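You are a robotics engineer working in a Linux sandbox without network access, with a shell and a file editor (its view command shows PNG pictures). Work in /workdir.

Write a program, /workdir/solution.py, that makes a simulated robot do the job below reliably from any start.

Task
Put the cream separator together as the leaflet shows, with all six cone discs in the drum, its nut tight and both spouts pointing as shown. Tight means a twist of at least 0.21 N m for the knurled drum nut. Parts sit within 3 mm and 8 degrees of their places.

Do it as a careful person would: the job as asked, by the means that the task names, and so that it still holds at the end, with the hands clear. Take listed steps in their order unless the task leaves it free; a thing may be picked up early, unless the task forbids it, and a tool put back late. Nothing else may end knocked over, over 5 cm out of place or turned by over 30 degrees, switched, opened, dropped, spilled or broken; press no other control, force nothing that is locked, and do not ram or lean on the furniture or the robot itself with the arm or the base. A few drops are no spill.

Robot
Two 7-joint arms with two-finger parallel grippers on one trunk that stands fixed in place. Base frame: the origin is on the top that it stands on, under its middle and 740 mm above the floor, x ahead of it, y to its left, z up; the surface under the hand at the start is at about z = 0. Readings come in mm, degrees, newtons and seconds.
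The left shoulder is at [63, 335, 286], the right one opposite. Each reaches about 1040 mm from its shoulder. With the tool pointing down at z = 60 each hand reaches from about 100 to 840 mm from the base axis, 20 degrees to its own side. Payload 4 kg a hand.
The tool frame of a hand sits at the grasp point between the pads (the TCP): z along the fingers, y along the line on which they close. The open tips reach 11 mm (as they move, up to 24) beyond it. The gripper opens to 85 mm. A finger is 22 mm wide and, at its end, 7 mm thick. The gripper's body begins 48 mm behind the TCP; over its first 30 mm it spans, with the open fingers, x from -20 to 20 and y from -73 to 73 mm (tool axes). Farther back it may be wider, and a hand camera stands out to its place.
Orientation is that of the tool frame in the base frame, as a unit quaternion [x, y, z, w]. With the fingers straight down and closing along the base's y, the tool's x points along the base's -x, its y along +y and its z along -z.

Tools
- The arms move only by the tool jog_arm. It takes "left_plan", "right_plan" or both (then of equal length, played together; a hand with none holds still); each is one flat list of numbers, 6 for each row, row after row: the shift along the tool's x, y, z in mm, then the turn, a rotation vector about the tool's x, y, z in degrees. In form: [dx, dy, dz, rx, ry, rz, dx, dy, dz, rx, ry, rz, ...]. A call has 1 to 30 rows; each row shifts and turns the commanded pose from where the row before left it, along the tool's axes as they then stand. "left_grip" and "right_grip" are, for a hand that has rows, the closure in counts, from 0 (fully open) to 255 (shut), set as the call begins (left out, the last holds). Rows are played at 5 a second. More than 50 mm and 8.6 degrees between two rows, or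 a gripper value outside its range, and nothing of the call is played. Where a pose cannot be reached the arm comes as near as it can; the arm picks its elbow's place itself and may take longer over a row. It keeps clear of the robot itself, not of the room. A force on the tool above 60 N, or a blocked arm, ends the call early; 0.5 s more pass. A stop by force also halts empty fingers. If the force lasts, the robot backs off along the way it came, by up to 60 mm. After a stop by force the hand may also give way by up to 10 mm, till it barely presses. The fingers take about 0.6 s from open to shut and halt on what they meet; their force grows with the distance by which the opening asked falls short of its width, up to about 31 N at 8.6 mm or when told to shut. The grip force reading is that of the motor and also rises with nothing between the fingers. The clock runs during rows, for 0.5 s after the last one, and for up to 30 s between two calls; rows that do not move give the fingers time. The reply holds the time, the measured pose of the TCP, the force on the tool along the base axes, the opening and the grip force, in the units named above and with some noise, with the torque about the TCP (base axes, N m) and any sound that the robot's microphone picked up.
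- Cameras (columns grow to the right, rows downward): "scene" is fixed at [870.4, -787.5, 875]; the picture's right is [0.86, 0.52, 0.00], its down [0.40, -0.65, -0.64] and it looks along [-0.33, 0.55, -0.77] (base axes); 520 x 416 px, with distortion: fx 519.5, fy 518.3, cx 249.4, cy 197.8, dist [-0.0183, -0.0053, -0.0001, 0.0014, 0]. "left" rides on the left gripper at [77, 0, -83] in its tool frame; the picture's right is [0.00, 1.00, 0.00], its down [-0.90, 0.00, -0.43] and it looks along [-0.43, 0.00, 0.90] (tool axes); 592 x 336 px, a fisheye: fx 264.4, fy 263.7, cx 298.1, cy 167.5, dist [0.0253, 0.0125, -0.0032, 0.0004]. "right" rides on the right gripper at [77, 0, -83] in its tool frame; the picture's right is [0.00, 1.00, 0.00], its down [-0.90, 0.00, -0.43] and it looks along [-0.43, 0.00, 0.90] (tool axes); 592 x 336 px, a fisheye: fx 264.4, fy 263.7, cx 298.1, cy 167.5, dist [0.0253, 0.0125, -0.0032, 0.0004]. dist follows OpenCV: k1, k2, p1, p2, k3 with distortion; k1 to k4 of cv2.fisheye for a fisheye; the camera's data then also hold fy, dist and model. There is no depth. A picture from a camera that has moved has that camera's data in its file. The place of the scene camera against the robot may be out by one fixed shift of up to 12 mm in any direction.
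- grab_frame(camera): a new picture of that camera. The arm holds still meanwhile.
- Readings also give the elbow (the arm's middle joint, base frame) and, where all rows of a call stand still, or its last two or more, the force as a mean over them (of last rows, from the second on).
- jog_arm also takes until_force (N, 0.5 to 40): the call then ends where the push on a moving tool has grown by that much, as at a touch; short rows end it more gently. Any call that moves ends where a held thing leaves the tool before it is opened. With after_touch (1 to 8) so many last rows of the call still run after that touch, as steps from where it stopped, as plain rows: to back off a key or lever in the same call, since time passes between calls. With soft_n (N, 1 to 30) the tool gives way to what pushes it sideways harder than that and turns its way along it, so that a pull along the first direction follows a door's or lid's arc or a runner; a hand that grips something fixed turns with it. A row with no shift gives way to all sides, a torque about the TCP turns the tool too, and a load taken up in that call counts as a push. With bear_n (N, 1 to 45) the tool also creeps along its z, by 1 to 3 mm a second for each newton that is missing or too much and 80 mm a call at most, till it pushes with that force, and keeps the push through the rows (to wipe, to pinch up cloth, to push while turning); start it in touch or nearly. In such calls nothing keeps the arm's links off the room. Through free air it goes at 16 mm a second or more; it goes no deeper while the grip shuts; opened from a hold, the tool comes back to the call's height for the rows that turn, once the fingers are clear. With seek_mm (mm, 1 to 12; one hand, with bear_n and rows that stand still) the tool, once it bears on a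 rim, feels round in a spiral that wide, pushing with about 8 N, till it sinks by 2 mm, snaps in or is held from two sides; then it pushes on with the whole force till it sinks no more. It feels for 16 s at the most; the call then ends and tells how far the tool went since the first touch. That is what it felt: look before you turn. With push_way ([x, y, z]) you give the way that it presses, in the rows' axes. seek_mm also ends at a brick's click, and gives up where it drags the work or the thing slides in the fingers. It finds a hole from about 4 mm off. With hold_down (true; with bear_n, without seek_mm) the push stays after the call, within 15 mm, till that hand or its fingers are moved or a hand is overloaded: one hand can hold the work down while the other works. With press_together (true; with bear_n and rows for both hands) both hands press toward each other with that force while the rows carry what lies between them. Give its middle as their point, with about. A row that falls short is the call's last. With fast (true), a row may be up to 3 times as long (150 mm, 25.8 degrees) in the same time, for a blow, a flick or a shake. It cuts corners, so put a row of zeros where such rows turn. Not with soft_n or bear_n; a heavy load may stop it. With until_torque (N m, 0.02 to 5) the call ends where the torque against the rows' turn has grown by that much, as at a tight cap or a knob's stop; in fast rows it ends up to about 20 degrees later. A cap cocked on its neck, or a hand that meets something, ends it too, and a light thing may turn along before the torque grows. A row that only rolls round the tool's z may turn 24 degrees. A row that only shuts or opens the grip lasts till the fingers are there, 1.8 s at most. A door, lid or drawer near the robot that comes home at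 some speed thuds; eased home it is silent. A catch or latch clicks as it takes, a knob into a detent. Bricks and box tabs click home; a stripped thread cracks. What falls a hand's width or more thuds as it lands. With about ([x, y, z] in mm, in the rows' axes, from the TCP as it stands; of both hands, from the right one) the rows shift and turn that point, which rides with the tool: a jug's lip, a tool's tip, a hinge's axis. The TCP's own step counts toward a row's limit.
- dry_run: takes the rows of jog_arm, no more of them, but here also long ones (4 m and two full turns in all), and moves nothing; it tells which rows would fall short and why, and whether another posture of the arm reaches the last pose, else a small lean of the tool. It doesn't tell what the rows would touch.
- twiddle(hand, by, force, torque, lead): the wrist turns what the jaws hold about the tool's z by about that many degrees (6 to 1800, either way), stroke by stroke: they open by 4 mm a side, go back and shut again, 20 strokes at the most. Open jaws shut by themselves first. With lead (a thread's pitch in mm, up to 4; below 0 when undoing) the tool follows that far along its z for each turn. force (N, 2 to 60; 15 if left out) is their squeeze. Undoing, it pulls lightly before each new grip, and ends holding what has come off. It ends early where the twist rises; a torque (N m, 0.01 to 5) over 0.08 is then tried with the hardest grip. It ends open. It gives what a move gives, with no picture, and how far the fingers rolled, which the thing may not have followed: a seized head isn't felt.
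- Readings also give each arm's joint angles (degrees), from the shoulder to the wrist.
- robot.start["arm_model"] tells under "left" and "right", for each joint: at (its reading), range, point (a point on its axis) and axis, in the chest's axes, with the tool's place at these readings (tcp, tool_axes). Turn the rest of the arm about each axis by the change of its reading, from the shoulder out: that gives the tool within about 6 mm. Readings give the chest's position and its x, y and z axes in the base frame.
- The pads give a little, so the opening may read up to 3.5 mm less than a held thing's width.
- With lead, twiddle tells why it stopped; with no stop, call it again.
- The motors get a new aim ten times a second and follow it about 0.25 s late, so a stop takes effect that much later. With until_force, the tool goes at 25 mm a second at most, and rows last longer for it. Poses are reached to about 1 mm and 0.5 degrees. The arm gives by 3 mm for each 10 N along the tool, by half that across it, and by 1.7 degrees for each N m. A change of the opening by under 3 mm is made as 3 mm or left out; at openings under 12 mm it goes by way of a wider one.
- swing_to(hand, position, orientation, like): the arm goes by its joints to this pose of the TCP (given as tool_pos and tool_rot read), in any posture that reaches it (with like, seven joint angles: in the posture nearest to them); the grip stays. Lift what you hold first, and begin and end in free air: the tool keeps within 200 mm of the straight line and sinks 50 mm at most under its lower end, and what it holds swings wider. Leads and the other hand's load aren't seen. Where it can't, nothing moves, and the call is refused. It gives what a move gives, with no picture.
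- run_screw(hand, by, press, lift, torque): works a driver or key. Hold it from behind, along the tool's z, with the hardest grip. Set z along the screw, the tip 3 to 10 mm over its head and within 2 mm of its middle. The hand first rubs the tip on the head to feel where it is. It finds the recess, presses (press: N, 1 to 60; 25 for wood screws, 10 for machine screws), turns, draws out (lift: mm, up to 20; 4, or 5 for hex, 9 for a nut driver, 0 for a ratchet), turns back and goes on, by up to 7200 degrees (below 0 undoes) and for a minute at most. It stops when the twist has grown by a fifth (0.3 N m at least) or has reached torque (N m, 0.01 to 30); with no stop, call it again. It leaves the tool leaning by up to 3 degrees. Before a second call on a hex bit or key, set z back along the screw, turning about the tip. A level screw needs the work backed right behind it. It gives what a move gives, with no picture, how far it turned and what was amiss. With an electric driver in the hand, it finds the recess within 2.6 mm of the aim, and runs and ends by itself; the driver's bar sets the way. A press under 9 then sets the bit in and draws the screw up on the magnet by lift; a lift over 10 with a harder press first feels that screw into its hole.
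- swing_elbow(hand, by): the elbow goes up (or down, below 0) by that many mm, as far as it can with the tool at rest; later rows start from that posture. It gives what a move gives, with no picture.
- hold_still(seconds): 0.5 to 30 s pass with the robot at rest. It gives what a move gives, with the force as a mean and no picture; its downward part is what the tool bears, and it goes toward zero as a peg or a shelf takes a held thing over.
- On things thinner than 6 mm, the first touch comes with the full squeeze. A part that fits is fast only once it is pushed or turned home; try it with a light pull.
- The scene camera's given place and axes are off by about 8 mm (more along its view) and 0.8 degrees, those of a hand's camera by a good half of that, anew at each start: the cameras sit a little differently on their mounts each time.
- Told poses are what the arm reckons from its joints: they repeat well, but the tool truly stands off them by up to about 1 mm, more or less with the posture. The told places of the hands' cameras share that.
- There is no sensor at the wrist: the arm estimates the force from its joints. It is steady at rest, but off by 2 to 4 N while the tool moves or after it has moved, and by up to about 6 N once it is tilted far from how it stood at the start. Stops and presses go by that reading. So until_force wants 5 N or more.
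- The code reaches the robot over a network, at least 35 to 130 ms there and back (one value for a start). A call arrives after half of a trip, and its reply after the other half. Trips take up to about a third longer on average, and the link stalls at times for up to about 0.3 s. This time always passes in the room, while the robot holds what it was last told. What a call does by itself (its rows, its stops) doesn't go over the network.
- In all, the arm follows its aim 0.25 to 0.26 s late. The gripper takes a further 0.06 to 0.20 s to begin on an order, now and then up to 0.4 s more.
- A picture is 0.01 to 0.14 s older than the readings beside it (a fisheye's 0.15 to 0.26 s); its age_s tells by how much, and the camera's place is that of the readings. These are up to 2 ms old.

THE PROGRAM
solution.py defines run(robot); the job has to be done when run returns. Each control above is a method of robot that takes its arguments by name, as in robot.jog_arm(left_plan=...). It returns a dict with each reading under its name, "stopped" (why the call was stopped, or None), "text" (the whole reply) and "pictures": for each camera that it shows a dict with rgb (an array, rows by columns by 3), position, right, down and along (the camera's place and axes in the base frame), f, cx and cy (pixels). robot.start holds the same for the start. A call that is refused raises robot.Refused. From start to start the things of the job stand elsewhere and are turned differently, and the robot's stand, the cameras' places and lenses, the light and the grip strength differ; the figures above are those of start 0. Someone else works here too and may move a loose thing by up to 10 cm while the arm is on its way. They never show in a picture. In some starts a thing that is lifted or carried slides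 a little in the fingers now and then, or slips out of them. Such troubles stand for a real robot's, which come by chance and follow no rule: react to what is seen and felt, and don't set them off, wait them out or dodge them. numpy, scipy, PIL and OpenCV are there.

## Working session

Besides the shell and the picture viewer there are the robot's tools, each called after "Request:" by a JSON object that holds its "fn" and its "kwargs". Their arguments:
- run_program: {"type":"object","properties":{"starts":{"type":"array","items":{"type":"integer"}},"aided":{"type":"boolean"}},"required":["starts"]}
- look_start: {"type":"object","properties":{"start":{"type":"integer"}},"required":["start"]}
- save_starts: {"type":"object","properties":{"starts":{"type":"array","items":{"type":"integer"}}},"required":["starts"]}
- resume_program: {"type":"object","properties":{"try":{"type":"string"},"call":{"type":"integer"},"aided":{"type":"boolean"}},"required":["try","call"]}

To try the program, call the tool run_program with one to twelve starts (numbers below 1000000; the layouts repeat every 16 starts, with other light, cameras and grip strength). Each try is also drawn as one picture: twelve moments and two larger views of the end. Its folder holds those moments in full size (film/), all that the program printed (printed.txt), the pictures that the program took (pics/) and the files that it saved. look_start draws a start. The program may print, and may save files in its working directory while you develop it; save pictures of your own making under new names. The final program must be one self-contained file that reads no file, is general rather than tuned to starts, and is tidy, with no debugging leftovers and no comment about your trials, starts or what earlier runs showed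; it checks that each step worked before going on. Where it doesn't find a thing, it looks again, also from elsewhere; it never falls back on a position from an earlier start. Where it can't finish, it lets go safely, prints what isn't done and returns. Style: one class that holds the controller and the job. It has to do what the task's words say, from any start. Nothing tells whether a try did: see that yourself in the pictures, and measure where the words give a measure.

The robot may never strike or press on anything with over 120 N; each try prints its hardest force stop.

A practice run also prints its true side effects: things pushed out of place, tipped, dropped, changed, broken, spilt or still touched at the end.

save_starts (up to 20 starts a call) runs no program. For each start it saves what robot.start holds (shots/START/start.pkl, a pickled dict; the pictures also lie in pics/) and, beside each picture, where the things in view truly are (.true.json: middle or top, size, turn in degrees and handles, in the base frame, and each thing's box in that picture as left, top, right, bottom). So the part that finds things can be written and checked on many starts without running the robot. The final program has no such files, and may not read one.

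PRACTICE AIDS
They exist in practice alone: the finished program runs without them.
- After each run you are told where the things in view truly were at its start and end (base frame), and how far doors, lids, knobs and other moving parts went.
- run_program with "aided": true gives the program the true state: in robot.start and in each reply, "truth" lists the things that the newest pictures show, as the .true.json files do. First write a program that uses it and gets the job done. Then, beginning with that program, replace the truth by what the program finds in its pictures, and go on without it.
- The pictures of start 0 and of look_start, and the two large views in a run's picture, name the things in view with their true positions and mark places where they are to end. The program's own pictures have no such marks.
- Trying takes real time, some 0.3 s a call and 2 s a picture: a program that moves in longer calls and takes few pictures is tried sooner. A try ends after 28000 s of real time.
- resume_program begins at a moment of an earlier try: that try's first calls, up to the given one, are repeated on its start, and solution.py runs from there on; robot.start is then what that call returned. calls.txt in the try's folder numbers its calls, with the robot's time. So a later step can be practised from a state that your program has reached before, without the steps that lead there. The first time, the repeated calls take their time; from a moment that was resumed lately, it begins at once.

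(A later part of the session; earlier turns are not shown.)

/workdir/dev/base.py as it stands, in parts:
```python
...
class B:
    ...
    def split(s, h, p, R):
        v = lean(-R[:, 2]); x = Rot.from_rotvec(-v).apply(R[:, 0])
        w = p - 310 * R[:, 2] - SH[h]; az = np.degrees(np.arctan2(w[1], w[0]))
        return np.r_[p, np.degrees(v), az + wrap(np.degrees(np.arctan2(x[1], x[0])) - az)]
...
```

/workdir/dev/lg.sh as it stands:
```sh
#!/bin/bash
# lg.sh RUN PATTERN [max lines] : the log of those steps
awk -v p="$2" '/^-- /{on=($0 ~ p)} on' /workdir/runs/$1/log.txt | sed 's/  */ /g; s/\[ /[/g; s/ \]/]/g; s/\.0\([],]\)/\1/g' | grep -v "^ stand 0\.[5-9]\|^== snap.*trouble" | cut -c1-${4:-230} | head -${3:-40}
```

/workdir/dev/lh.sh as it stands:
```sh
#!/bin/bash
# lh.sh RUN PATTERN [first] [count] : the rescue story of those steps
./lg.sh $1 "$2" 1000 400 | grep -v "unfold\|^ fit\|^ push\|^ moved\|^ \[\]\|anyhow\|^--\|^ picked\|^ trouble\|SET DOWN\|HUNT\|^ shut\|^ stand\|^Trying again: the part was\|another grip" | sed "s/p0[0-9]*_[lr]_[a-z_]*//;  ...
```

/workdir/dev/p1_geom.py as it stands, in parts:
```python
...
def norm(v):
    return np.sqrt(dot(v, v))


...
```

Request:
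{"fn": "run_program", "kwargs": {"starts": [96,97,98,99,100,101], "aided": true}}

```text
start 96: the program ran to its end; ended at 961 s after 421 calls; force stops 0; side effects: none; picture: runs/045_start96/film.png
truly, at the start (base frame, mm): separator stand middle [526.0, -179.0, 62.0], turned 91.0 degrees; crank middle [452.0, 44.0, 21.0], turned 87.0 degrees; drum bottom middle [411.0, -549.0, 42.0], turned 146.0 degrees; sealing ring middle [500.0, -405.0, 24.0], turned 91.0 degrees; cone disc middle [661.0, -488.0, 29.0], turned 91.0 degrees; cone disc middle [660.0, -403.0, 29.0], turned 91.0 degrees; cone disc middle [659.0, -318.0, 29.0], turned 91.0 degrees; cone disc middle [581.0, -489.0, 29.0], turned 91.0 degrees; cone disc middle [580.0, -404.0, 29.0], turned 91.0 degrees; cone disc middle [579.0, -319.0, 29.0], turned 91.0 degrees; drum hood middle [676.0, -172.0, 25.0], turned 36.0 degrees; skim milk spout middle [662.0, 62.0, 44.0], turned 37.0 degrees; cream spout middle [558.0, 73.0, 31.0], turned 137.0 degrees; float chamber middle [665.0, 268.0, 31.0], turned 156.0 degrees; float middle [494.0, -491.0, 24.0], turned 74.0 degrees; milk tank middle [460.0, 302.0, 51.0], turned -130.0 degrees
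truly, at the end (base frame, mm): separator stand middle [526.0, -179.0, 62.0], turned 91.0 degrees; crank middle [451.0, 49.0, 21.0], turned 93.0 degrees; drum bottom middle [411.0, -549.0, 42.0], turned 146.0 degrees; sealing ring middle [501.0, -406.0, 24.0], turned 89.0 degrees; cone disc middle [661.0, -488.0, 29.0], turned 91.0 degrees; cone disc middle [660.0, -403.0, 29.0], turned 91.0 degrees; cone disc middle [659.0, -318.0, 29.0], turned 91.0 degrees; cone disc middle [581.0, -489.0, 29.0], turned 91.0 degrees; cone disc middle [580.0, -404.0, 29.0], turned 91.0 degrees; cone disc middle [579.0, -319.0, 29.0], turned 91.0 degrees; drum hood middle [676.0, -172.0, 25.0], turned 36.0 degrees; skim milk spout middle [546.0, -204.0, 134.0], turned 91.0 degrees; cream spout middle [545.0, -179.0, 183.0], turned 91.0 degrees; float chamber middle [525.0, -192.0, 219.0], turned -161.0 degrees; milk tank middle [525.0, -193.0, 277.0], turned 147.0 degrees; tap rod middle [526.0, -193.0, 293.0], turned -114.0 degrees
6 fitted; finished ; t 961.2 ['part was dropped on purpose.', 'skim milk spout needed another grip.', 'left arm was stopped on its way.', 'part was dropped on purpose.', 'part was dropped on purpose.', 'part was dropped on purpose.', 'part was dropped on purpose.', 'part was dropped on purpose.', 'tap needed another grip.', 'tap needed another grip.', 'tap does not show in its place.', 'tap needed another grip.']

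start 97: the program ran to its end; ended at 767 s after 343 calls; force stops 0; side effects: none; picture: runs/045_start97/film.png
truly, at the start (base frame, mm): separator stand middle [550.0, -74.0, 62.0], turned 89.0 degrees; crank middle [422.0, 150.0, 21.0], turned 90.0 degrees; drum bottom middle [558.0, -480.0, 42.0], turned -127.0 degrees; sealing ring middle [523.0, -315.0, 24.0], turned 90.0 degrees; cone disc middle [683.0, -401.0, 29.0], turned 90.0 degrees; cone disc middle [683.0, -316.0, 29.0], turned 90.0 degrees; cone disc middle [684.0, -231.0, 29.0], turned 90.0 degrees; cone disc middle [603.0, -400.0, 29.0], turned 90.0 degrees; cone disc middle [603.0, -315.0, 29.0], turned 90.0 degrees; cone disc middle [604.0, -230.0, 29.0], turned 90.0 degrees; drum hood middle [696.0, -22.0, 25.0], turned 45.0 degrees; skim milk spout middle [631.0, 178.0, 44.0], turned 40.0 degrees; cream spout middle [526.0, 184.0, 31.0], turned 140.0 degrees; float chamber middle [601.0, 351.0, 31.0], turned -105.0 degrees; float middle [415.0, -364.0, 24.0], turned -144.0 degrees; milk tank middle [367.0, 368.0, 50.0], turned 2.0 degrees
truly, at the end (base frame, mm): separator stand middle [550.0, -74.0, 62.0], turned 89.0 degrees; crank middle [422.0, 150.0, 21.0], turned 90.0 degrees; drum bottom middle [558.0, -480.0, 42.0], turned -127.0 degrees; sealing ring middle [523.0, -315.0, 24.0], turned 90.0 degrees; cone disc middle [683.0, -401.0, 29.0], turned 90.0 degrees; cone disc middle [683.0, -316.0, 29.0], turned 90.0 degrees; cone disc middle [684.0, -231.0, 29.0], turned 90.0 degrees; cone disc middle [603.0, -400.0, 29.0], turned 90.0 degrees; cone disc middle [603.0, -315.0, 29.0], turned 90.0 degrees; cone disc middle [604.0, -230.0, 29.0], turned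 90.0 degrees; drum hood middle [696.0, -22.0, 25.0], turned 45.0 degrees; skim milk spout middle [569.0, -99.0, 134.0], turned 89.0 degrees; cream spout middle [568.0, -74.0, 183.0], turned 89.0 degrees; float chamber middle [549.0, -87.0, 219.0], turned -153.0 degrees; milk tank middle [549.0, -89.0, 277.0], turned -62.0 degrees; tap rod middle [549.0, -89.0, 293.0], turned 57.0 degrees
6 fitted; finished ; t 767.0 ['part was dropped on purpose.', 'skim milk spout needed another grip.', 'part was dropped on purpose.', 'part was dropped on purpose.', 'part was dropped on purpose.', 'part was dropped on purpose.', 'part was dropped on purpose.', 'tap needed another grip.', 'tap was not quite in its place.', 'tap was not quite in its place.', 'tap was not quite in its place.', 'tap was not quite in its place.']

start 98: the program ran to its end; ended at 767 s after 304 calls; force stops 0; side effects: none; picture: runs/045_start98/film.png
truly, at the start (base frame, mm): separator stand middle [520.0, -175.0, 62.0], turned 90.0 degrees; crank middle [421.0, 56.0, 21.0], turned 80.0 degrees; drum bottom middle [496.0, -570.0, 44.0], turned -130.0 degrees; sealing ring middle [505.0, -420.0, 24.0], turned 90.0 degrees; cone disc middle [665.0, -505.0, 29.0], turned 90.0 degrees; cone disc middle [665.0, -420.0, 29.0], turned 90.0 degrees; cone disc middle [665.0, -335.0, 29.0], turned 90.0 degrees; cone disc middle [585.0, -505.0, 29.0], turned 90.0 degrees; cone disc middle [585.0, -420.0, 29.0], turned 90.0 degrees; cone disc middle [585.0, -335.0, 29.0], turned 90.0 degrees; drum hood middle [422.0, -446.0, 35.0], turned 23.0 degrees; skim milk spout middle [632.0, 48.0, 44.0], turned 30.0 degrees; cream spout middle [529.0, 72.0, 31.0], turned 130.0 degrees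; float chamber middle [700.0, 283.0, 27.0], turned 91.0 degrees; float middle [588.0, -604.0, 14.0], turned 74.0 degrees; milk tank middle [483.0, 271.0, 53.0], turned 172.0 degrees
truly, at the end (base frame, mm): separator stand middle [520.0, -175.0, 62.0], turned 90.0 degrees; crank middle [421.0, 56.0, 21.0], turned 80.0 degrees; drum bottom middle [496.0, -570.0, 44.0], turned -130.0 degrees; sealing ring middle [505.0, -420.0, 24.0], turned 90.0 degrees; cone disc middle [665.0, -505.0, 29.0], turned 90.0 degrees; cone disc middle [665.0, -420.0, 29.0], turned 90.0 degrees; cone disc middle [665.0, -335.0, 29.0], turned 90.0 degrees; cone disc middle [585.0, -505.0, 29.0], turned 90.0 degrees; cone disc middle [585.0, -420.0, 29.0], turned 90.0 degrees; cone disc middle [586.0, -335.0, 29.0], turned 88.0 degrees; drum hood middle [422.0, -446.0, 35.0], turned 23.0 degrees; skim milk spout middle [540.0, -199.0, 134.0], turned 91.0 degrees; cream spout middle [539.0, -172.0, 183.0], turned 91.0 degrees; float chamber middle [519.0, -185.0, 219.0], turned 61.0 degrees; milk tank middle [519.0, -185.0, 277.0], turned 95.0 degrees; tap rod middle [461.0, -250.0, 15.0], turned 171.0 degrees
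5 fitted; finished ; t 767.1 ['part was dropped on purpose.', 'part was dropped on purpose.', 'cream spout needed another grip.', 'part was dropped on purpose.', 'part was dropped on purpose.', 'part was dropped on purpose.', 'part was dropped on purpose.', 'left arm was stopped on its way.', 'left arm was stopped on its way.', 'left arm was stopped on its way.', 'left arm was stopped on its way.', 'left arm was stopped on its way.', 'left arm was stopped on its way.', 'left arm was stopped on its way.', 'left arm was stopped on its way.', 'left arm was stopped on its way.', 'left arm was stopped on its way.', 'left arm was stopped on its way.', 'left arm was stopped on its way.', 'left arm was stopped on its way.', ' step failed too often.', 'left arm was stopped on its way.', 'left arm was stopped on its way.', 'left arm was stopped on its way.']

start 99: the program ran to its end; ended at 1151 s after 433 calls; force stops 0; side effects: none; picture: runs/045_start99/film.png
truly, at the start (base frame, mm): separator stand middle [510.0, -180.0, 62.0], turned 89.0 degrees; crank middle [442.0, 52.0, 21.0], turned 101.0 degrees; drum bottom middle [668.0, -244.0, 42.0], turned -31.0 degrees; sealing ring middle [520.0, -403.0, 24.0], turned 88.0 degrees; cone disc middle [677.0, -494.0, 29.0], turned 88.0 degrees; cone disc middle [680.0, -409.0, 29.0], turned 88.0 degrees; cone disc middle [683.0, -324.0, 29.0], turned 88.0 degrees; cone disc middle [597.0, -491.0, 29.0], turned 88.0 degrees; cone disc middle [600.0, -406.0, 29.0], turned 88.0 degrees; cone disc middle [603.0, -321.0, 29.0], turned 88.0 degrees; drum hood middle [523.0, -318.0, 35.0], turned 88.0 degrees; skim milk spout middle [643.0, 117.0, 44.0], turned 51.0 degrees; cream spout middle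 [538.0, 104.0, 31.0], turned 151.0 degrees; float chamber middle [607.0, 360.0, 27.0], turned 111.0 degrees; float middle [523.0, -599.0, 14.0], turned 124.0 degrees; milk tank middle [430.0, 218.0, 53.0], turned 101.0 degrees
truly, at the end (base frame, mm): separator stand middle [510.0, -180.0, 62.0], turned 89.0 degrees; crank middle [513.0, -108.0, 47.0], turned 89.0 degrees; drum bottom middle [510.0, -191.0, 154.0], turned -11.0 degrees; sealing ring middle [499.0, -292.0, 33.0], turned 176.0 degrees; cone disc middle [677.0, -494.0, 29.0], turned 88.0 degrees; cone disc middle [680.0, -409.0, 29.0], turned 88.0 degrees; cone disc middle [683.0, -324.0, 29.0], turned 88.0 degrees; cone disc middle [597.0, -491.0, 29.0], turned 88.0 degrees; cone disc middle [600.0, -406.0, 29.0], turned 88.0 degrees; cone disc middle [603.0, -321.0, 29.0], turned 88.0 degrees; drum hood middle [524.0, -319.0, 35.0], turned 88.0 degrees; skim milk spout middle [643.0, 117.0, 44.0], turned 51.0 degrees; cream spout middle [538.0, 104.0, 31.0], turned 151.0 degrees; float chamber middle [607.0, 360.0, 27.0], turned 111.0 degrees; float middle [523.0, -599.0, 14.0], turned 124.0 degrees; milk tank middle [430.0, 218.0, 53.0], turned 101.0 degrees
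2 fitted; finished ; t 1150.6 ['crank did not come up.', 'part was dropped on purpose.', 'right arm was stopped on its way.', 'part was dropped on purpose.', 'part was dropped on purpose.', 'and can take the sealing ring as it lies.', 'and can take the sealing ring as it lies.', 'and can take the sealing ring as it lies.', 'and can take the sealing ring as it lies.', 'and can take the sealing ring as it lies.', 'and can take the sealing ring as it lies.', 'and can take the sealing ring as it lies.', 'and can take the sealing ring as it lies.', 'and can take the sealing ring as it lies.', 'and can take the sealing ring as it lies.', 'and can take the sealing ring as it lies.', 'and can take the sealing ring as it lies.', 'and can take the sealing ring as it lies.', 'and can take the sealing ring as it lies.', 'and can take the sealing ring as it lies.', 'and can take the sealing ring as it lies.', 'and can take the sealing ring as it lies.', 'and can take the sealing ring as it lies.', 'and can take the sealing ring as it lies.', ' step failed too often.']

start 100: the program ran to its end; ended at 3517 s after 1156 calls; force stops 0; side effects: none; picture: runs/045_start100/film.png
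truly, at the start (base frame, mm): separator stand middle [520.0, -75.0, 62.0], turned 90.0 degrees; crank middle [423.0, 149.0, 21.0], turned 88.0 degrees; drum bottom middle [471.0, -413.0, 52.0], turned 47.0 degrees; sealing ring middle [515.0, -321.0, 24.0], turned 90.0 degrees; cone disc middle [676.0, -406.0, 29.0], turned 90.0 degrees; cone disc middle [675.0, -321.0, 29.0], turned 90.0 degrees; cone disc middle [675.0, -236.0, 29.0], turned 90.0 degrees; cone disc middle [596.0, -406.0, 29.0], turned 90.0 degrees; cone disc middle [595.0, -321.0, 29.0], turned 90.0 degrees; cone disc middle [595.0, -236.0, 29.0], turned 90.0 degrees; drum hood middle [673.0, -75.0, 25.0], turned 31.0 degrees; skim milk spout middle [632.0, 171.0, 44.0], turned 38.0 degrees; cream spout middle [527.0, 180.0, 31.0], turned 138.0 degrees; float chamber middle [653.0, 369.0, 31.0], turned -144.0 degrees; float middle [410.0, -288.0, 24.0], turned 84.0 degrees; milk tank middle [446.0, 314.0, 53.0], turned 88.0 degrees
truly, at the end (base frame, mm): separator stand middle [520.0, -75.0, 62.0], turned 90.0 degrees; crank middle [423.0, 149.0, 21.0], turned 88.0 degrees; drum bottom middle [471.0, -413.0, 52.0], turned 47.0 degrees; sealing ring middle [515.0, -321.0, 24.0], turned 90.0 degrees; cone disc middle [676.0, -406.0, 29.0], turned 90.0 degrees; cone disc middle [675.0, -321.0, 29.0], turned 90.0 degrees; cone disc middle [675.0, -236.0, 29.0], turned 90.0 degrees; cone disc middle [596.0, -406.0, 29.0], turned 90.0 degrees; cone disc middle [595.0, -321.0, 29.0], turned 90.0 degrees; cone disc middle [595.0, -236.0, 29.0], turned 90.0 degrees; drum hood middle [673.0, -75.0, 25.0], turned 31.0 degrees; skim milk spout middle [539.0, -98.0, 134.0], turned 90.0 degrees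; cream spout middle [539.0, -71.0, 183.0], turned 89.0 degrees; float chamber middle [520.0, -84.0, 219.0], turned 174.0 degrees; milk tank middle [520.0, -84.0, 277.0], turned 111.0 degrees; tap rod middle [521.0, -186.0, 8.0], turned 67.0 degrees
5 fitted; finished ; t 3517.3 ['part was dropped on purpose.', 'part was dropped on purpose.', 'part was dropped on purpose.', 'part was dropped on purpose.', 'part was dropped on purpose.', 'part was dropped on purpose.', 'left arm was stopped on its way.', 'left arm was stopped on its way.', 'left arm was stopped on its way.', 'left arm was stopped on its way.', 'left arm was stopped on its way.', 'left arm was stopped on its way.', 'left arm was stopped on its way.', 'left arm was stopped on its way.', 'and can take the tap as it lies.', 'and can take the tap as it lies.', 'left arm was stopped on its way.', 'left arm was stopped on its way.', 'and can take the tap as it lies.', ' step failed too often.']

start 101: the program ran to its end; ended at 756 s after 234 calls; force stops 0; side effects: cs skim on the floor; picture: runs/045_start101/film.png
truly, at the start (base frame, mm): separator stand middle [509.0, -79.0, 62.0], turned 93.0 degrees; crank middle [431.0, 138.0, 21.0], turned 92.0 degrees; drum bottom middle [401.0, -429.0, 52.0], turned 8.0 degrees; sealing ring middle [505.0, -320.0, 24.0], turned 90.0 degrees; cone disc middle [665.0, -405.0, 29.0], turned 90.0 degrees; cone disc middle [665.0, -320.0, 29.0], turned 90.0 degrees; cone disc middle [665.0, -235.0, 29.0], turned 90.0 degrees; cone disc middle [585.0, -405.0, 29.0], turned 90.0 degrees; cone disc middle [585.0, -320.0, 29.0], turned 90.0 degrees; cone disc middle [585.0, -235.0, 29.0], turned 90.0 degrees; drum hood middle [691.0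, -108.0, 25.0], turned 127.0 degrees; skim milk spout middle [638.0, 174.0, 44.0], turned 42.0 degrees; cream spout middle [533.0, 175.0, 31.0], turned 142.0 degrees; float chamber middle [632.0, 433.0, 26.0], turned 9.0 degrees; float middle [498.0, -436.0, 24.0], turned 54.0 degrees; milk tank middle [491.0, 398.0, 51.0], turned 5.0 degrees
truly, at the end (base frame, mm): separator stand middle [509.0, -79.0, 62.0], turned 93.0 degrees; crank middle [431.0, 138.0, 21.0], turned 92.0 degrees; drum bottom middle [401.0, -429.0, 52.0], turned 8.0 degrees; sealing ring middle [505.0, -320.0, 24.0], turned 90.0 degrees; cone disc middle [665.0, -405.0, 29.0], turned 90.0 degrees; cone disc middle [665.0, -320.0, 29.0], turned 90.0 degrees; cone disc middle [665.0, -235.0, 29.0], turned 90.0 degrees; cone disc middle [585.0, -405.0, 29.0], turned 90.0 degrees; cone disc middle [585.0, -320.0, 29.0], turned 90.0 degrees; cone disc middle [585.0, -235.0, 29.0], turned 90.0 degrees; drum hood middle [691.0, -108.0, 25.0], turned 127.0 degrees; skim milk spout middle [948.0, -701.0, -706.0], turned 69.0 degrees; cream spout middle [533.0, 175.0, 31.0], turned 142.0 degrees; float chamber middle [632.0, 433.0, 26.0], turned 9.0 degrees; float middle [498.0, -436.0, 24.0], turned 54.0 degrees; milk tank middle [491.0, 398.0, 51.0], turned 5.0 degrees
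0 fitted; finished ; t 756.2 ['part was dropped on purpose.', 'skim milk spout does not show between the fing', 'skim milk spout is nowhere to be seen.']
```

```bash
cd /workdir/dev; ./lh.sh 045_start96 "skim|tap" 1 60
```

```text
 plan left -56 grip 8/54 lean 0 [672 122 88] z[-0. -0.] y-17
 plan right 51 grip 79/62 lean 0 [325. -100. 75] z[-0. -0.] y-35
 place [325. -100. 0.] z[0. 0.] y-140 tilt 0 tool [360 -83 78] z[0 0] y-64
 DROP carry skim milk spout [509. 0. 73.]
 ['T[540, -81, 37] y60 t94 z[-49, 123]']
 examined 0.82 
 found [523 -44 46] z[48. -31] y-123 tilt 94 ['T[540, -81, 37] y60 t94 z[-49, 123]']
 plan right -75 grip 67/33 lean 90 [567 -41. 69] z[-3 1] y57
 held 0.59 d [0 -0. -0] [0 -0 0] open 68  ['T[540, -82, 69] y59 t94 z[-17, 155]'] [524 -45 79]
 meeting left -78 grip 79 lean 0 tilts 73 73
 held 0.52 d [10 -1 11] [1. 31 0] open 67  ['T[471, 12, 449] y155 t73 z[377, 522]'] [473 -22 430]
 offered r pos [420, -22, 435] open 67 33 q [30, -10, 1, 134, -130, 23, -58] elb -1 n 73
 taker l pos [389, 75, 468] open 85 0 q [5, -21, -4, 134, -94, 38, -17] elb 0 n 73
 offered 0.55 d [-1. -2. -1.] [1 0 -2]  ['T[471, 12, 449] y155 t73 z[376, 522]'] [449 5. 440]
 ![79] right hand out of reach, approached as far as the arm can: row 21 (row 21: joint 5, 7 at its end (1 is at the shoulder); short by 1 mm and 5 degrees)
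 held 0.52 d [10 -0 0] [0 9 5] open 78  ['T[473, 16, 447] y151 t68 z[376, 518]'] [478 -17 423]
 handed l pos [427, 32, 451] open 78 35 q [8, -10, -9, 129, -104, 34, -6] elb -1 n 81
 ['T[473, 16, 447] y151 t68 z[376, 518]']
 plan right 51 grip 79/62 lean 0 [325. -100. 75] z[-0. -0.] y-35
 place [325. -100. 0.] z[0. 0.] y-140 tilt 0 tool [325 -101 76] z[-2 8] y-74
 ![82] stopped in row 30 (left hand): the held thing left the tool; the commanded pose is now the measured one
Trying again: the left arm was stopped on its way.
 ['T[308, -122, 34] y-3 t0 z[0, 68]']
 examined 0.80 
 found [322 -103 0] z[-0. -0] y-133 tilt 0 ['T[308, -122, 34] y-3 t0 z[0, 68]']
 plan right 51 grip 79/62 lean 0 [322 -103 75] z[0. 0] y-28
 held 0.58 d [-0 0 0] [-0 -0 -0] open 78  ['T[544, -205, 242] y91 t0 z[207, 276]'] [525 -191 208.]
 check 0.87 [0 -0 0] z[0. 0] y-0 misfit 0  ['T[546, -203, 134] y91 t0 z[100, 168]']
== snap 116 t=321 cpu=107 skim milk spout
 plan right 50 grip 21/77 lean 0 [418 -322 111] z[-0. 0.] y0
 ![294] heard: thud
 DROP carry tap [481. -247. 339.]
 examined 0.70 
 found [521 -319 14.] z[-37 -42] y-36 tilt 85 []
 plan right -97 grip 9/52 lean 90 [492 -353 39] z[-5 -2] y48
 held 0.40 d [-3 -0 13.] [-0 -31 -0] open 8  [] [517 -322 33]
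 NO MEETING
 place [425. -75. 1] z[12 -3] y119 tilt 13 tool [431 -76 55] z[39 -10] y164
 ![321] stopped in row 6 (right hand): touch
 examined 0.61 
 found [393 -64 0] z[55 -12.] y54 tilt 83 []
 plan left -80 grip 9/52 lean 100 [438 -73 27] z[16 -3] y-12
 held 0.48 d [0 0 -1] [-0 -2. 0] open 8  [] [393 -63 34]
 meeting right 31 grip 21 lean 0 tilts 32 72
 held 0.47 d [0 0 0] [0. 0 -0] open 8  [] [429 65 416]
 offered l pos [421, 27, 452] open 8 35 q [8, 6, -16, 81, -24, 72, 73] elb -1 n 352
 taker r pos [412, -87, 468] open 39 0 q [-3, 5, 5, 110, -72, 84, -84] elb 0 n 352
 offered 0.47 d [-0 -0 -0] [-0 0. 0.]  [] [423 10 435]
 held 0.46 d [0 0 -0] [-0 1 0.] open 21  [] [428 64 416]
 handed r pos [418, -30, 449] open 21 36 q [2, 6, 0, 112, -76, 74, -84] elb 0 n 361
 held 0.42 d [-10 -0 12] [0. 0 0.] open 21  [] [530 -180. 265]
 held 0.45 d [-0 -0. -0] [0. -0. -0.] open 21  [] [525 -191 271]
 ![366] stopped in row 6 (right hand): touch
 held 0.47 d [-0 -0. -0] [0. 0. 0.] open 21  [] [527 -191 270]
 ![370] stopped in row 6 (right hand): touch
 held 0.50 d [-0. -0 3.] [0. 0 -0.] open 21  [] [524 -192 267]
 held 0.49 d [-0. -0. -0.] [0. 0. -0.] open 21  [] [527 -189. 271.]
 ![375] stopped in row 6 (right hand): touch
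Trying again: the tap does not show in its place.
 examined 0.70 
```

```bash
cd /workdir/dev; ./lh.sh 045_start98 "cream|tap" 1 34; echo; ./lh.sh 045_start100 "tap" 1 14
```

```text
 plan right 53 grip 8/29 lean 0 [545 18 63] z[0. -0.] y37
 DROP carry cream spout [520. -117. 189.]
 ['T[508, -7, 31] y130 t180 z[10, 52]']
 examined 0.81 
 found [531 -4 51] z[0 0.] y179 tilt 180 ['T[508, -7, 31] y130 t180 z[10, 52]']
 plan left -81 grip 5/3 lean 180 [552. 31 65] z[0 0.] y-30
 held 0.59 d [0. -0 -0.] [-0 -0 -0.] open 4  ['T[507, -6, 62] y129 t180 z[41, 84]'] [530 -4 83.]
 meeting right 30 grip 8 lean 0 tilts 90 90
 held 0.55 d [0 0. -0] [-0 0 -0.] open 4  ['T[387, 0, 497] y-180 t90 z[418, 576]'] [406 20 484]
 offered l pos [406, 34, 443] open 4 19 q [-19, 21, -21, 119, -86, 83, 49] elb -4 n 126
 taker r pos [434, -92, 458] open 27 0 q [-13, 21, -3, 112, -81, 96, 89] elb -1 n 126
 offered 0.59 d [-0 -0 0] [-0 -0 -0.]  ['T[387, 0, 497] y-180 t90 z[418, 576]'] [406 -2 485.]
 held 0.63 d [-0 -0 -0.] [0 0 -0] open 9  ['T[386, -1, 496] y-180 t90 z[417, 576]'] [405 20 484]
 handed r pos [434, -33, 457] open 9 21 q [-7, 21, -6, 113, -87, 88, 90] elb -1 n 134
 ['T[386, -1, 496] y-180 t90 z[417, 576]']
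 held 0.61 d [-0 -0 0] [0. -0 0] open 9  ['T[538, -172, 231] y90 t0 z[209, 252]'] [519 -185 209]
 check 0.52 [0 0 -0] z[0 -0] y0 misfit 0  ['T[539, -172, 183] y91 t0 z[162, 204]']
== snap 142 t=352 cpu=125 cream spout
 plan right 50 grip 21/77 lean 0 [423 -333 111.] z[-0. 0.] y-0
 ![253] heard: thud
 DROP carry tap [451. -293. 264.]
 ![263] left hand out of reach, approached as far as the arm can: row 25 (row 25: the arm would meet the other arm; short by 9 mm and 2 degrees)
Trying again: the left arm was stopped on its way.
 ![277] left hand out of reach, approached as far as the arm can: row 20 (row 20: joint 4, 6 at its end (1 is at the shoulder); short by 13 mm and 2 degrees)
Trying again: the left arm was stopped on its way.
 ![291] left hand out of reach, approached as far as the arm can: row 5 (row 5: the arm would meet the other arm; short by 9 mm and 0 degrees)
Trying again: the left arm was stopped on its way.
 ![292] left hand out of reach, approached as far as the arm can: row 1 (row 1: the arm would meet the other arm; short by 24 mm and 0 degrees)
Trying again: the left arm was stopped on its way.
 ![293] left hand out of reach, approached as far as the arm can: row 1 (row 1: the arm would meet the other arm; short by 24 mm and 0 degrees)
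Trying again: the left arm was stopped on its way.
 ![294] left hand out of reach, approached as far as the arm can: row 1 (row 1: the arm would meet the other arm; short by 24 mm and 0 degrees)
Trying again: the left arm was stopped on its way.
 ![295] left hand out of reach, approached as far as the arm can: row 1 (row 1: the arm would meet the other arm; short by 24 mm and 0 degrees)

 plan right 47 grip 21/77 lean 8 [434 -234 112] z[7 2] y15
 ![167] heard: thud, thud
 DROP carry tap [484. -150. 341.]
 examined 0.53 
 examined 0.56 
 examined 0.38 
 examined 0.21 
 examined 0.53 
 ![234] left hand out of reach, approached as far as the arm can: row 14 (row 14: joint 4, 6 at its end (1 is at the shoulder); short by 42 mm and 4 degrees)
Trying again: the left arm was stopped on its way.
 examined 0.52 
 examined 0.21 
 examined 0.31 
 examined 0.18 
```

```bash
cd /workdir/dev; ./lg.sh 045_start96 tap 200 200 | grep -v "anyhow\|unfold" | sed -n 8,90p | cut -c1-190
```

```text
 ![294] heard: thud
 DROP carry tap [481. -247. 339.]
Trying again: the part was dropped on purpose.
 trouble r pos [481.6, -246.5, 440.7] open 36.4 0.1 q [14, 16, 5, 62, -1, 101, 0] elb 0 n 294
 []
-- 5 tap
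 HUNT [481. -247. 339.]
 examined 0.70 p0309_r_tap
 found [521.2 -319.5 14.] z[-37.9 -42.6] yaw -36.8 tilt 85 []
 plan right merit -97.8 wide 27 grip 9.4/52 lean 90 [492.2 -353.6 39.8] z[-5.4 -2.3] yaw 48.3
 moved 0.5 loc p0311_r_tap []
 push short 0.8 off [0.5 -0.4 0.8] F [-0.4, -0.1, 3.1] n 313
 shut 8.6
 held 0.40 d [-3.9 -0.7 13.] [-0.1 -31.9 -0.2] open 8.6 p0318_r_tap [] [517.3 -322.1 33.8]
 picked r pos [492.1, -353.2, 71.9] open 8.6 36.1 q [1, 37, 4, 102, 0, 45, 50] elb -1 n 318
 NO MEETING
 SET DOWN
 place [425. -75. 1.1] z[12.6 -3.4] yaw 119.2 tilt 13 tool [431.2 -76.5 55.9] z[39.1 -10.5] yaw 164.9
 ![321] stopped in row 6 (right hand): touch
 push short 1.6 off [0.5 -0.1 1.6] F [1.3, 2.7, 4] n 321
Trying again: the tap needed another grip.
 trouble r pos [406.4, -70, 145.2] open 21.6 0.1 q [52, 32, -18, 124, 78, 56, 31] elb -5 n 324
 []
-- 5 tap
 HUNT [425. -75. 1.]
 examined 0.61 p0337_l_tap
 found [393.7 -64.1 0.7] z[55.6 -12.] yaw 54.0 tilt 83 []
 plan left merit -80.2 wide 27 grip 9.4/52 lean 100 [438.1 -73.6 27.6] z[16.2 -3.6] yaw -12.1
 moved 0.8 loc p0339_l_tap []
 push short 0.7 off [0.6 0.2 0.9] F [-3.6, -1.9, -0.5] n 341
 shut 8.6
 held 0.48 d [0.2 0.1 -1.7] [-0.1 -2. 0.2] open 8.6 p0346_l_tap [] [393.9 -63.7 34.2]
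 picked l pos [438.4, -74, 60] open 8.6 35.8 q [63, 42, 15, 99, 0, 26, -40] elb -3 n 346
 meeting right merit 31.3 wide 40 grip 21.6 lean 0 tilts 32 72
 held 0.47 d [0.1 0.5 0.5] [0. 0.6 -0.3] open 8.6 p0348_l_tap [] [429.7 65.1 416.9]
 offered l pos [421.4, 27.2, 452] open 8.6 35.3 q [8, 6, -16, 81, -24, 72, 73] elb -1 n 352
 taker r pos [412.7, -87, 468.2] open 39.6 0.1 q [-3, 5, 5, 110, -72, 84, -84] elb 0 n 352
 offered 0.47 d [-0.1 -0.3 -0.3] [-0.3 0. 0.] p0352_l_tap [] [423.5 10.8 435.1]
 push short -0.8 off [0.9 0.6 -0.4] F [-0.3, -1.3, 1] n 354
 shut 21.6
 held 0.46 d [0.8 0.9 -0.3] [-0.4 1.4 0.] open 21.6 p0361_r_tap [] [428.4 64.5 416.7]
 handed r pos [418.5, -30.5, 449.6] open 21.6 36.0 q [2, 6, 0, 112, -76, 74, -84] elb 0 n 361
Trying again: the tap needed another grip.
 trouble r pos [418.5, -30.5, 449.6] open 21.6 36.0 q [2, 6, 0, 112, -76, 74, -84] elb 0 n 361
 []
-- 5 tap
 held 0.42 d [-10.7 -0.1 12.8] [0. 0.5 0.] open 21.6 p0363_r_tap [] [530.5 -180. 265.9]
 held 0.45 d [-0.3 -0. -0.1] [0. -0. -0.] open 21.6 p0365_r_tap [] [525.3 -191.6 271.1]
 ![366] stopped in row 6 (right hand): touch
 push short 7.5 off [0. -0.7 7.5] F [0, -1, 1.2] n 366
 held 0.47 d [-0.2 -0. -0.1] [0. 0. 0.] open 21.6 p0368_r_tap [] [527.1 -191.2 270.8]
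 ![370] stopped in row 6 (right hand): touch
 push short 7.9 off [0.6 0.4 7.9] F [0.7, -0.4, 1] n 370
 held 0.50 d [-0. -0.1 3.] [0. 0.8 -0.] open 21.6 p0372_r_tap [] [524.6 -192.2 267.2]
 held 0.49 d [-0. -0. -0.] [0. 0. -0.] open 21.6 p0374_r_tap [] [527.5 -189. 271.]
 ![375] stopped in row 6 (right hand): touch
 push short 4.8 off [-0.4 -0.3 4.8] F [-0.4, 1.2, 1.1] n 375
Trying again: the tap does not show in its place.
 trouble r pos [525.6, -192.1, 354.1] open 85.3 0.1 q [1, 26, -25, 66, 11, 89, 41] elb -6 n 382
 []
-- 5 tap
 HUNT [526. -192. 0.]
 examined 0.70 p0388_r_tap
 found [525.1 -190.8 259.6] z[6.2 -39.2] yaw 1.8 tilt 44 []
 plan left merit -80.4 wide 27 grip 9.4/52 lean 70 [528. -219. 312.9] z[8.7 -24.] yaw -79.1
 moved 1.0 loc p0391_l_tap []
 push short -0.7 off [-0.4 -0.1 -0.8] F [-1.6, -0.2, -0.5] n 393
 shut 8.3
 held 0.46 d [0.5 0.1 0.6] [-0. 0. -0.] open 8.3 p0398_l_tap [] [524.1 -191.5 290.4]
 picked l pos [527.1, -219, 343.8] open 8.3 35.4 q [38, 43, -16, 43, 1, 70, 29] elb -2 n 398
 meeting right merit 27.9 wide 40 grip 21.6 lean 16 tilts 43 43
 held 0.48 d [-0. -0.5 0.3] [0.1 0.2 0.3] open 8.3 p0400_l_tap [] [422.8 29.4 375.1]
 offered l pos [418.7, 18.1, 434.3] open 8.3 35.6 q [-11, 6, -31, 92, -38, 64, 80] elb -2 n 404
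 taker r pos [411.5, -60.4, 509.2] open 39.6 0.1 q [-17, 3, -30, 81, -38, 80, 68] elb -1 n 404
 offered 0.46 d [0.5 -0.4 -0.4] [0.1 -0. -0.] p0404_l_tap [] [420.6 2.8 425.6]
 push short -0.9 off [-0. 0.5 -0.8] F [-0.3, -1.3, 2.8] n 406
 shut 21.6
 held 0.56 d [0.6 -0.4 0.2] [0.3 0.2 0.1] open 21.6 p0412_r_tap [] [422.9 29.8 374.9]
 handed r pos [417.9, -20.3, 465.4] open 21.6 36.1 q [-12, 5, -32, 88, -37, 69, 68] elb -1 n 412
Trying again: the tap needed another grip.
 trouble r pos [417.9, -20.3, 465.4] open 21.6 36.1 q [-12, 5, -32, 88, -37, 69, 68] elb -1 n 412
 []
-- 5 tap
```

```bash
cd /workdir/dev; export OMP_NUM_THREADS=1 OPENBLAS_NUM_THREADS=1; python3 pv.py 045_start96 318 361 363 365 374 376 2>&1 | tail -3; ls ../runs/045_start96 | grep "p03[678]"
```

```text
    def find(run,n): return glob.glob(f'/workdir/runs/{run}/p{int(n):04d}_*.pkl')[0]
                            ~~~~~~~~~~~~~~~~~~~~~~~~~~~~~~~~~~~~~~~~~~~~~~~~~~~~~^^^
IndexError: list index out of range
p0361_r_tap.pkl
p0363_r_tap.pkl
p0365_r_tap.pkl
p0368_r_tap.pkl
p0372_r_tap.pkl
p0374_r_tap.pkl
p0378_r_tap.pkl
p0380_r_tap.pkl
p0382_r_tap.pkl
p0384_r_tap.pkl
p0386_r_tap.pkl
p0388_r_tap.pkl
```

View /workdir/v/a.png

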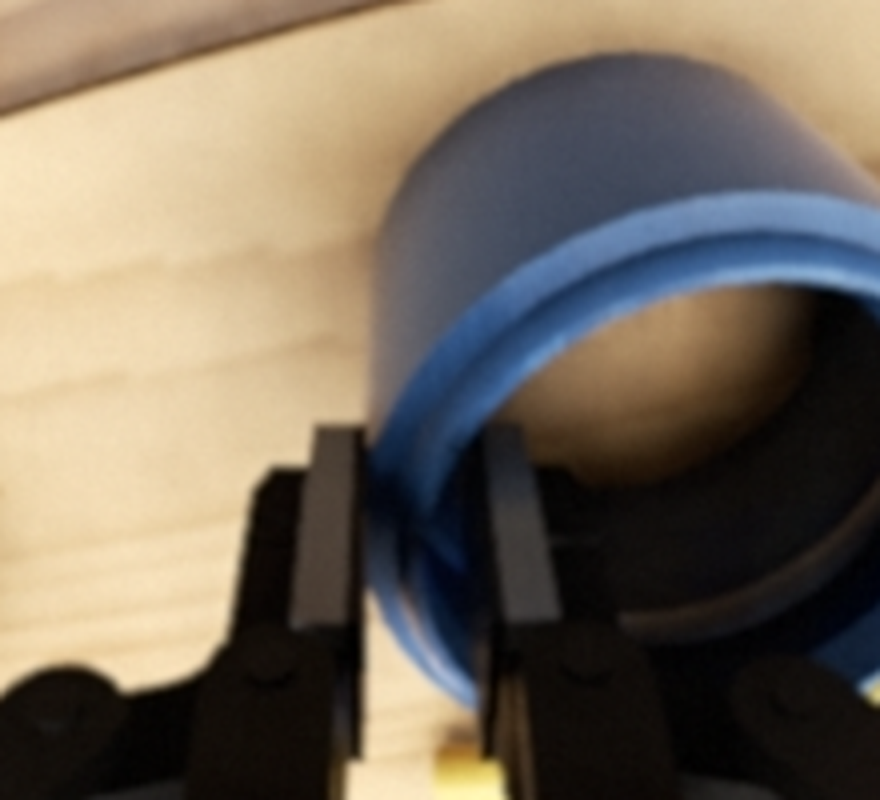

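```bash
cd /workdir/dev; export OMP_NUM_THREADS=1 OPENBLAS_NUM_THREADS=1; python3 pv.py 045_start96 318 361 363 365 374 378 2>&1 | tail -3
```

```text
(no output)
```

View /workdir/v/a.png

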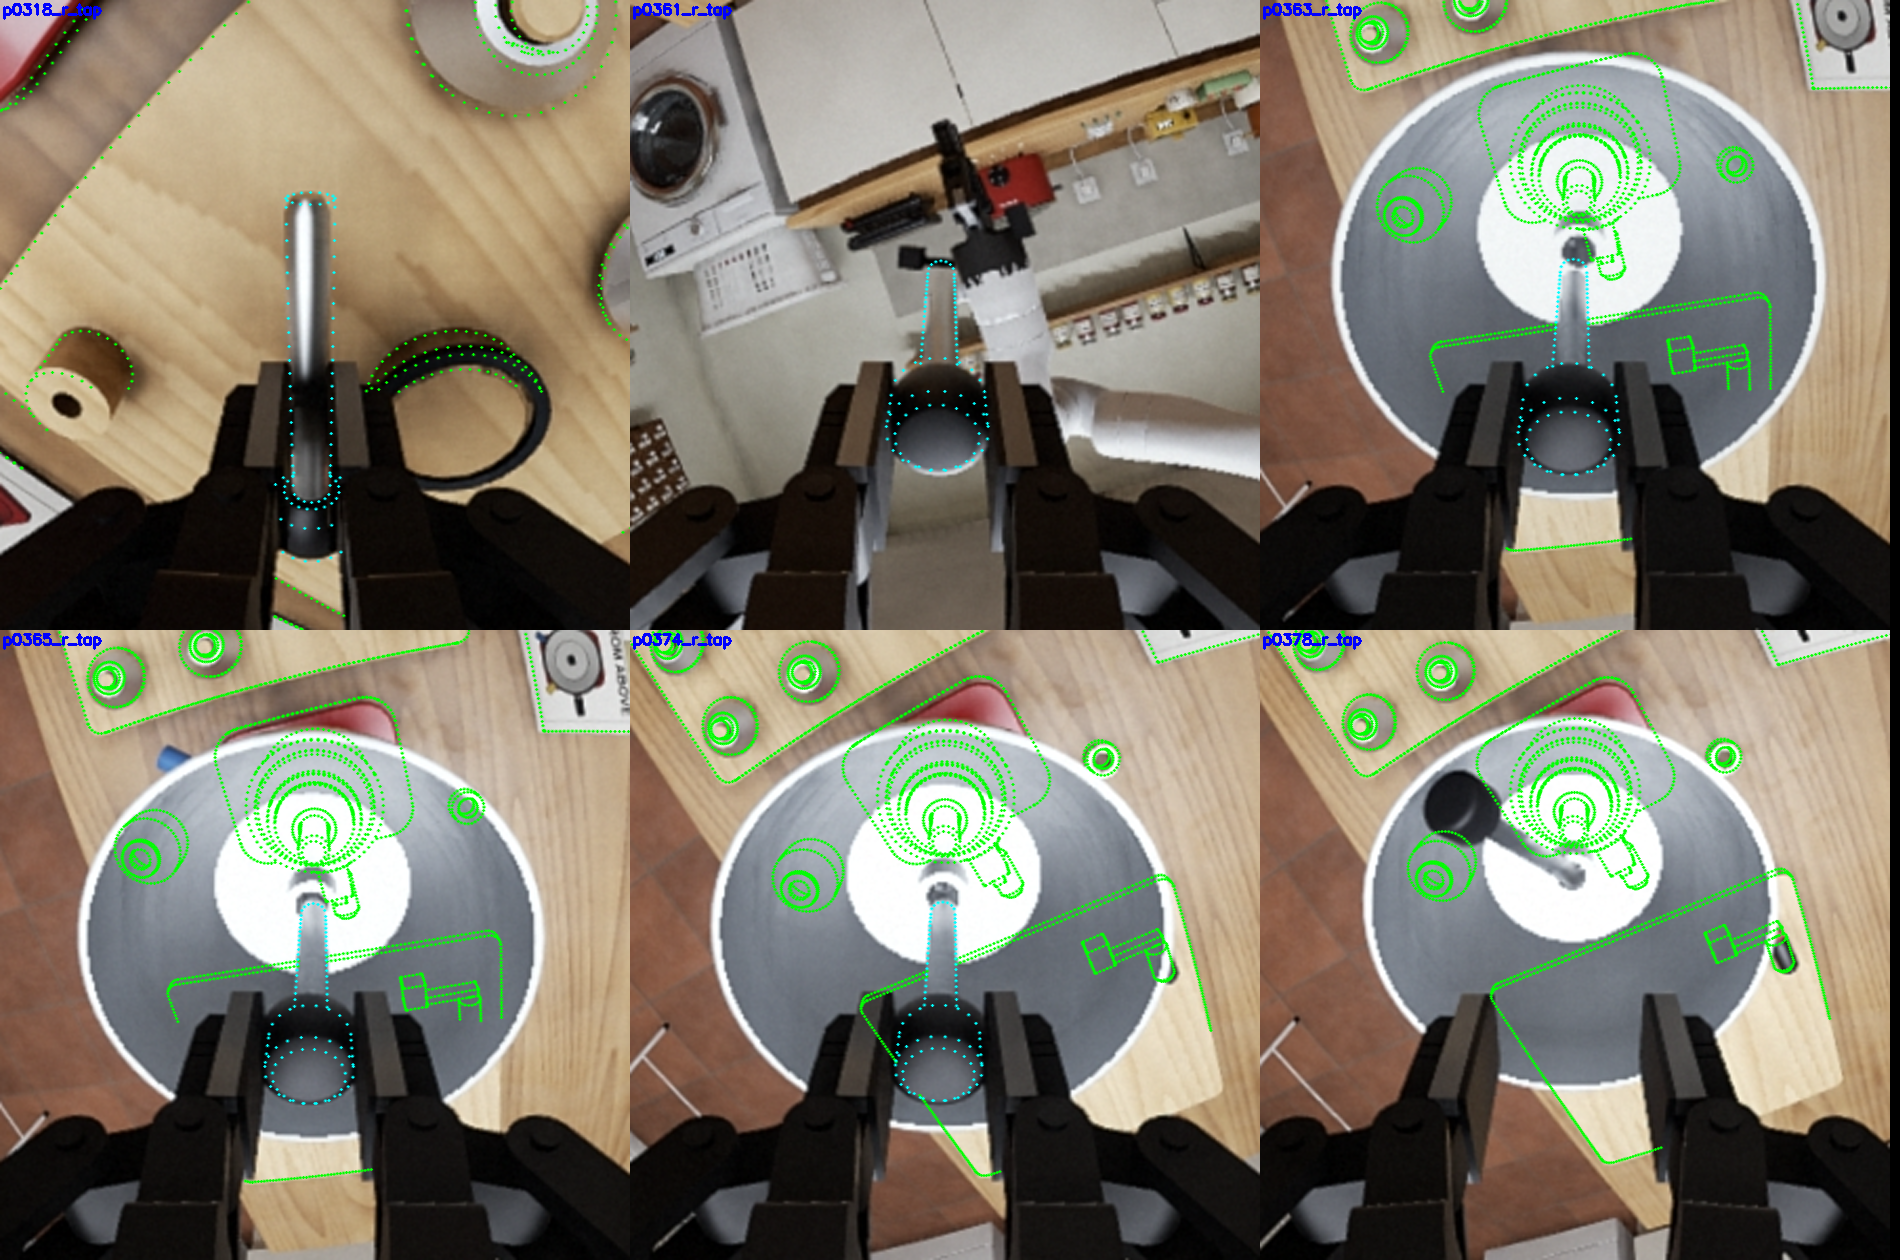

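```bash
cd /workdir/dev; cat > t30.py <<'EOF'
import re,glob,numpy as np
from collections import defaultdict
S=defaultdict(list)
for f in sorted(glob.glob('/workdir/runs/0[34]*/log.txt')):
    if int(f.split('/')[-2][:3])<35: continue
    for l in open(f):
        m=re.match(r'\s+held ([\d.]+) d \[(.*?)\] \[(.*?)\] open ([\d.]+) (p\d+)_._(\w+)',l)
        if m:
            d=np.array(m[2].split(),float); r=np.array(m[3].split(),float); S[m[6]].append(float(m[1]))
            if np.linalg.norm(d)>4 or np.linalg.norm(r)>7: print(f.split('/')[-2].replace('_start',''),m[5],m[6][:10],m[1],d,r,m[4])
for k,v in S.items(): print(k,len(v),np.percentile(v,[0,5,50,95]).round(2))
EOF
python3 t30.py
```

```text
03537 p0331 milk_tank 0.60 [ 4.2 -1.6 -3.2] [ 1.3 -0.2 -0.1] 3.9
03539 p0366 milk_tank 0.46 [ 5.2 -1.2 -4.3] [0.4 0.8 0. ] 4.5
03539 p0410 tap 0.45 [-10.9   1.1  -1.6] [-0.7 -7.4 -0.2] 21.1
03541 p0353 milk_tank 0.53 [-3.3  0.7 -4.2] [-0.7  0.2  0.1] 2.8
03542 p0335 tap 0.49 [-7.2 -0.2 -5.7] [ 0.1 -7.4  0. ] 21.1
03542 p0338 tap 0.46 [-4.7 -0.3 -0.5] [ 0.2 -2.9  0. ] 21.1
03543 p0328 milk_tank 0.46 [-2.5 -0.8 -5.1] [ 0.3 -0.  -0.1] 4.4
03545 p0336 milk_tank 0.47 [-3.4 -1.  -5.9] [ 0.5  0.1 -0.1] 2.9
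03547 p0106 cone_disc 0.56 [-0.8  0.1 -4. ] [-0.1 -0.6 -0. ] 43.6
03547 p0375 milk_tank 0.61 [ 0.1 -3.  -2.8] [2.2 0.  0. ] 2.8
03643 p0322 milk_tank 0.50 [-3.4 -1.7 -2. ] [ 1.4 -1.6 -0.3] 4.4
03748 p0370 milk_tank 0.48 [-0.1 -0.4 -5.3] [ 0.6 -0.7 -0.1] 5.2
03749 p0378 float 0.55 [0.1 0.3 7.5] [ 0.1  4.2 -0. ] 11.2
03750 p0359 milk_tank 0.47 [-2.9  0.8 -7.8] [-0.2  0.  -0. ] 3.2
03751 p0338 milk_tank 0.46 [ 5.5  0.4 -6.6] [-0.3  0.7  0.1] 5.3
03753 p0317 milk_tank 0.47 [ 3.2 -1.8 -1.9] [1.3 1.5 0.3] 4.0
03758 p0386 milk_tank 0.53 [ 3.7  1.3 -1.6] [-1.3  1.4 -0.4] 3.2
04181 p0383 milk_tank 0.46 [-4.6 -1.5 -1.3] [ 1.  -2.  -0.5] 3.2
04183 p0104 cream_spou 0.34 [ 0.3  0.6 -7.2] [-0.1  0.2 -0.1] 4.0
04183 p0194 cream_spou 0.70 [ 2.3  0.5 -5.2] [-0.2 -1.5  0.2] 2.9
04385 p0166 cream_spou 0.42 [ 8.6 -0.2 -9.7] [ 0.2 -0.6  0.3] 7.6
04385 p0290 milk_tank 0.48 [ 3.1  1.9 -4.3] [-1.1  0.3 -0.4] 2.9
04387 p0127 sealing_ri 0.58 [-1.7 -0.1  5.5] [-0.3 -3.4 -0. ] 56.1
04388 p0321 cone_disc 0.50 [-1.   0.1  4.9] [0.  1.  0.1] 45.2
04389 p0114 skim_milk_ 0.40 [-11.1   0.8   1.7] [ 1.6 -5.7 -2.8] 11.1
04389 p0461 milk_tank 0.51 [-2.1  0.6 -5.3] [-0.3 -0.5  0.1] 2.7
04389 p0486 tap 0.32 [ 11.9  -1.  -13.9] [ 0.  -0.3 -0. ] 21.9
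04390 p0181 float_cham 0.36 [ 5.7  0.2 -8.2] [-0.1 -6.2  0. ] 8.4
04393 p0086 skim_milk_ 0.36 [ 13.9  -0.6 -14.5] [ 0.6  5.5 -0.4] 8.0
04393 p0366 cream_spou 0.49 [ 3.1 -0.2 -9.2] [-0.  -4.8 -0.1] 2.9
04393 p0474 cream_spou 0.38 [ 12.8  -0.4 -13. ] [0.2 1.8 0.5] 7.7
04394 p0266 float_cham 0.37 [-1.2  0.1 13. ] [-0.1 10.4  0.1] 7.3
04394 p0295 float_cham 0.41 [ 8.5  0.1 -3.4] [-0.1 11.6 -0. ] 8.4
045100 p0145 milk_tank 0.50 [-4.2 -1.8 -1.9] [ 1.3 -2.3 -0.3] 3.2
04596 p0069 skim_milk_ 0.52 [10.5 -1.1 11.7] [ 1.  31.7  0.7] 67.3
04596 p0081 skim_milk_ 0.52 [10.7 -0.2  0.2] [0.4 9.2 5.5] 78.8
04596 p0318 tap 0.40 [-3.9 -0.7 13. ] [ -0.1 -31.9  -0.2] 8.6
04596 p0363 tap 0.42 [-10.7  -0.1  12.8] [0.  0.5 0. ] 21.6
04598 p0230 milk_tank 0.51 [-4.1  0.4 -4.4] [-0.   0.   0.2] 3.3
crank 46 [0.46 0.53 0.62 0.67]
drum_bottom 39 [0.46 0.47 0.59 0.65]
sealing_ring 28 [0.47 0.49 0.61 0.68]
cone_disc 154 [0.44 0.49 0.56 0.63]
drum_hood 23 [0.58 0.58 0.62 0.67]
drum_nut 25 [0.49 0.53 0.59 0.66]
skim_milk_spout 65 [0.36 0.47 0.58 0.72]
cream_spout 65 [0.34 0.43 0.59 0.66]
float_chamber 46 [0.32 0.38 0.53 0.57]
float 29 [0.55 0.55 0.58 0.63]
milk_tank 60 [0.45 0.45 0.5  0.67]
tap 70 [0.32 0.38 0.48 0.56]
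```

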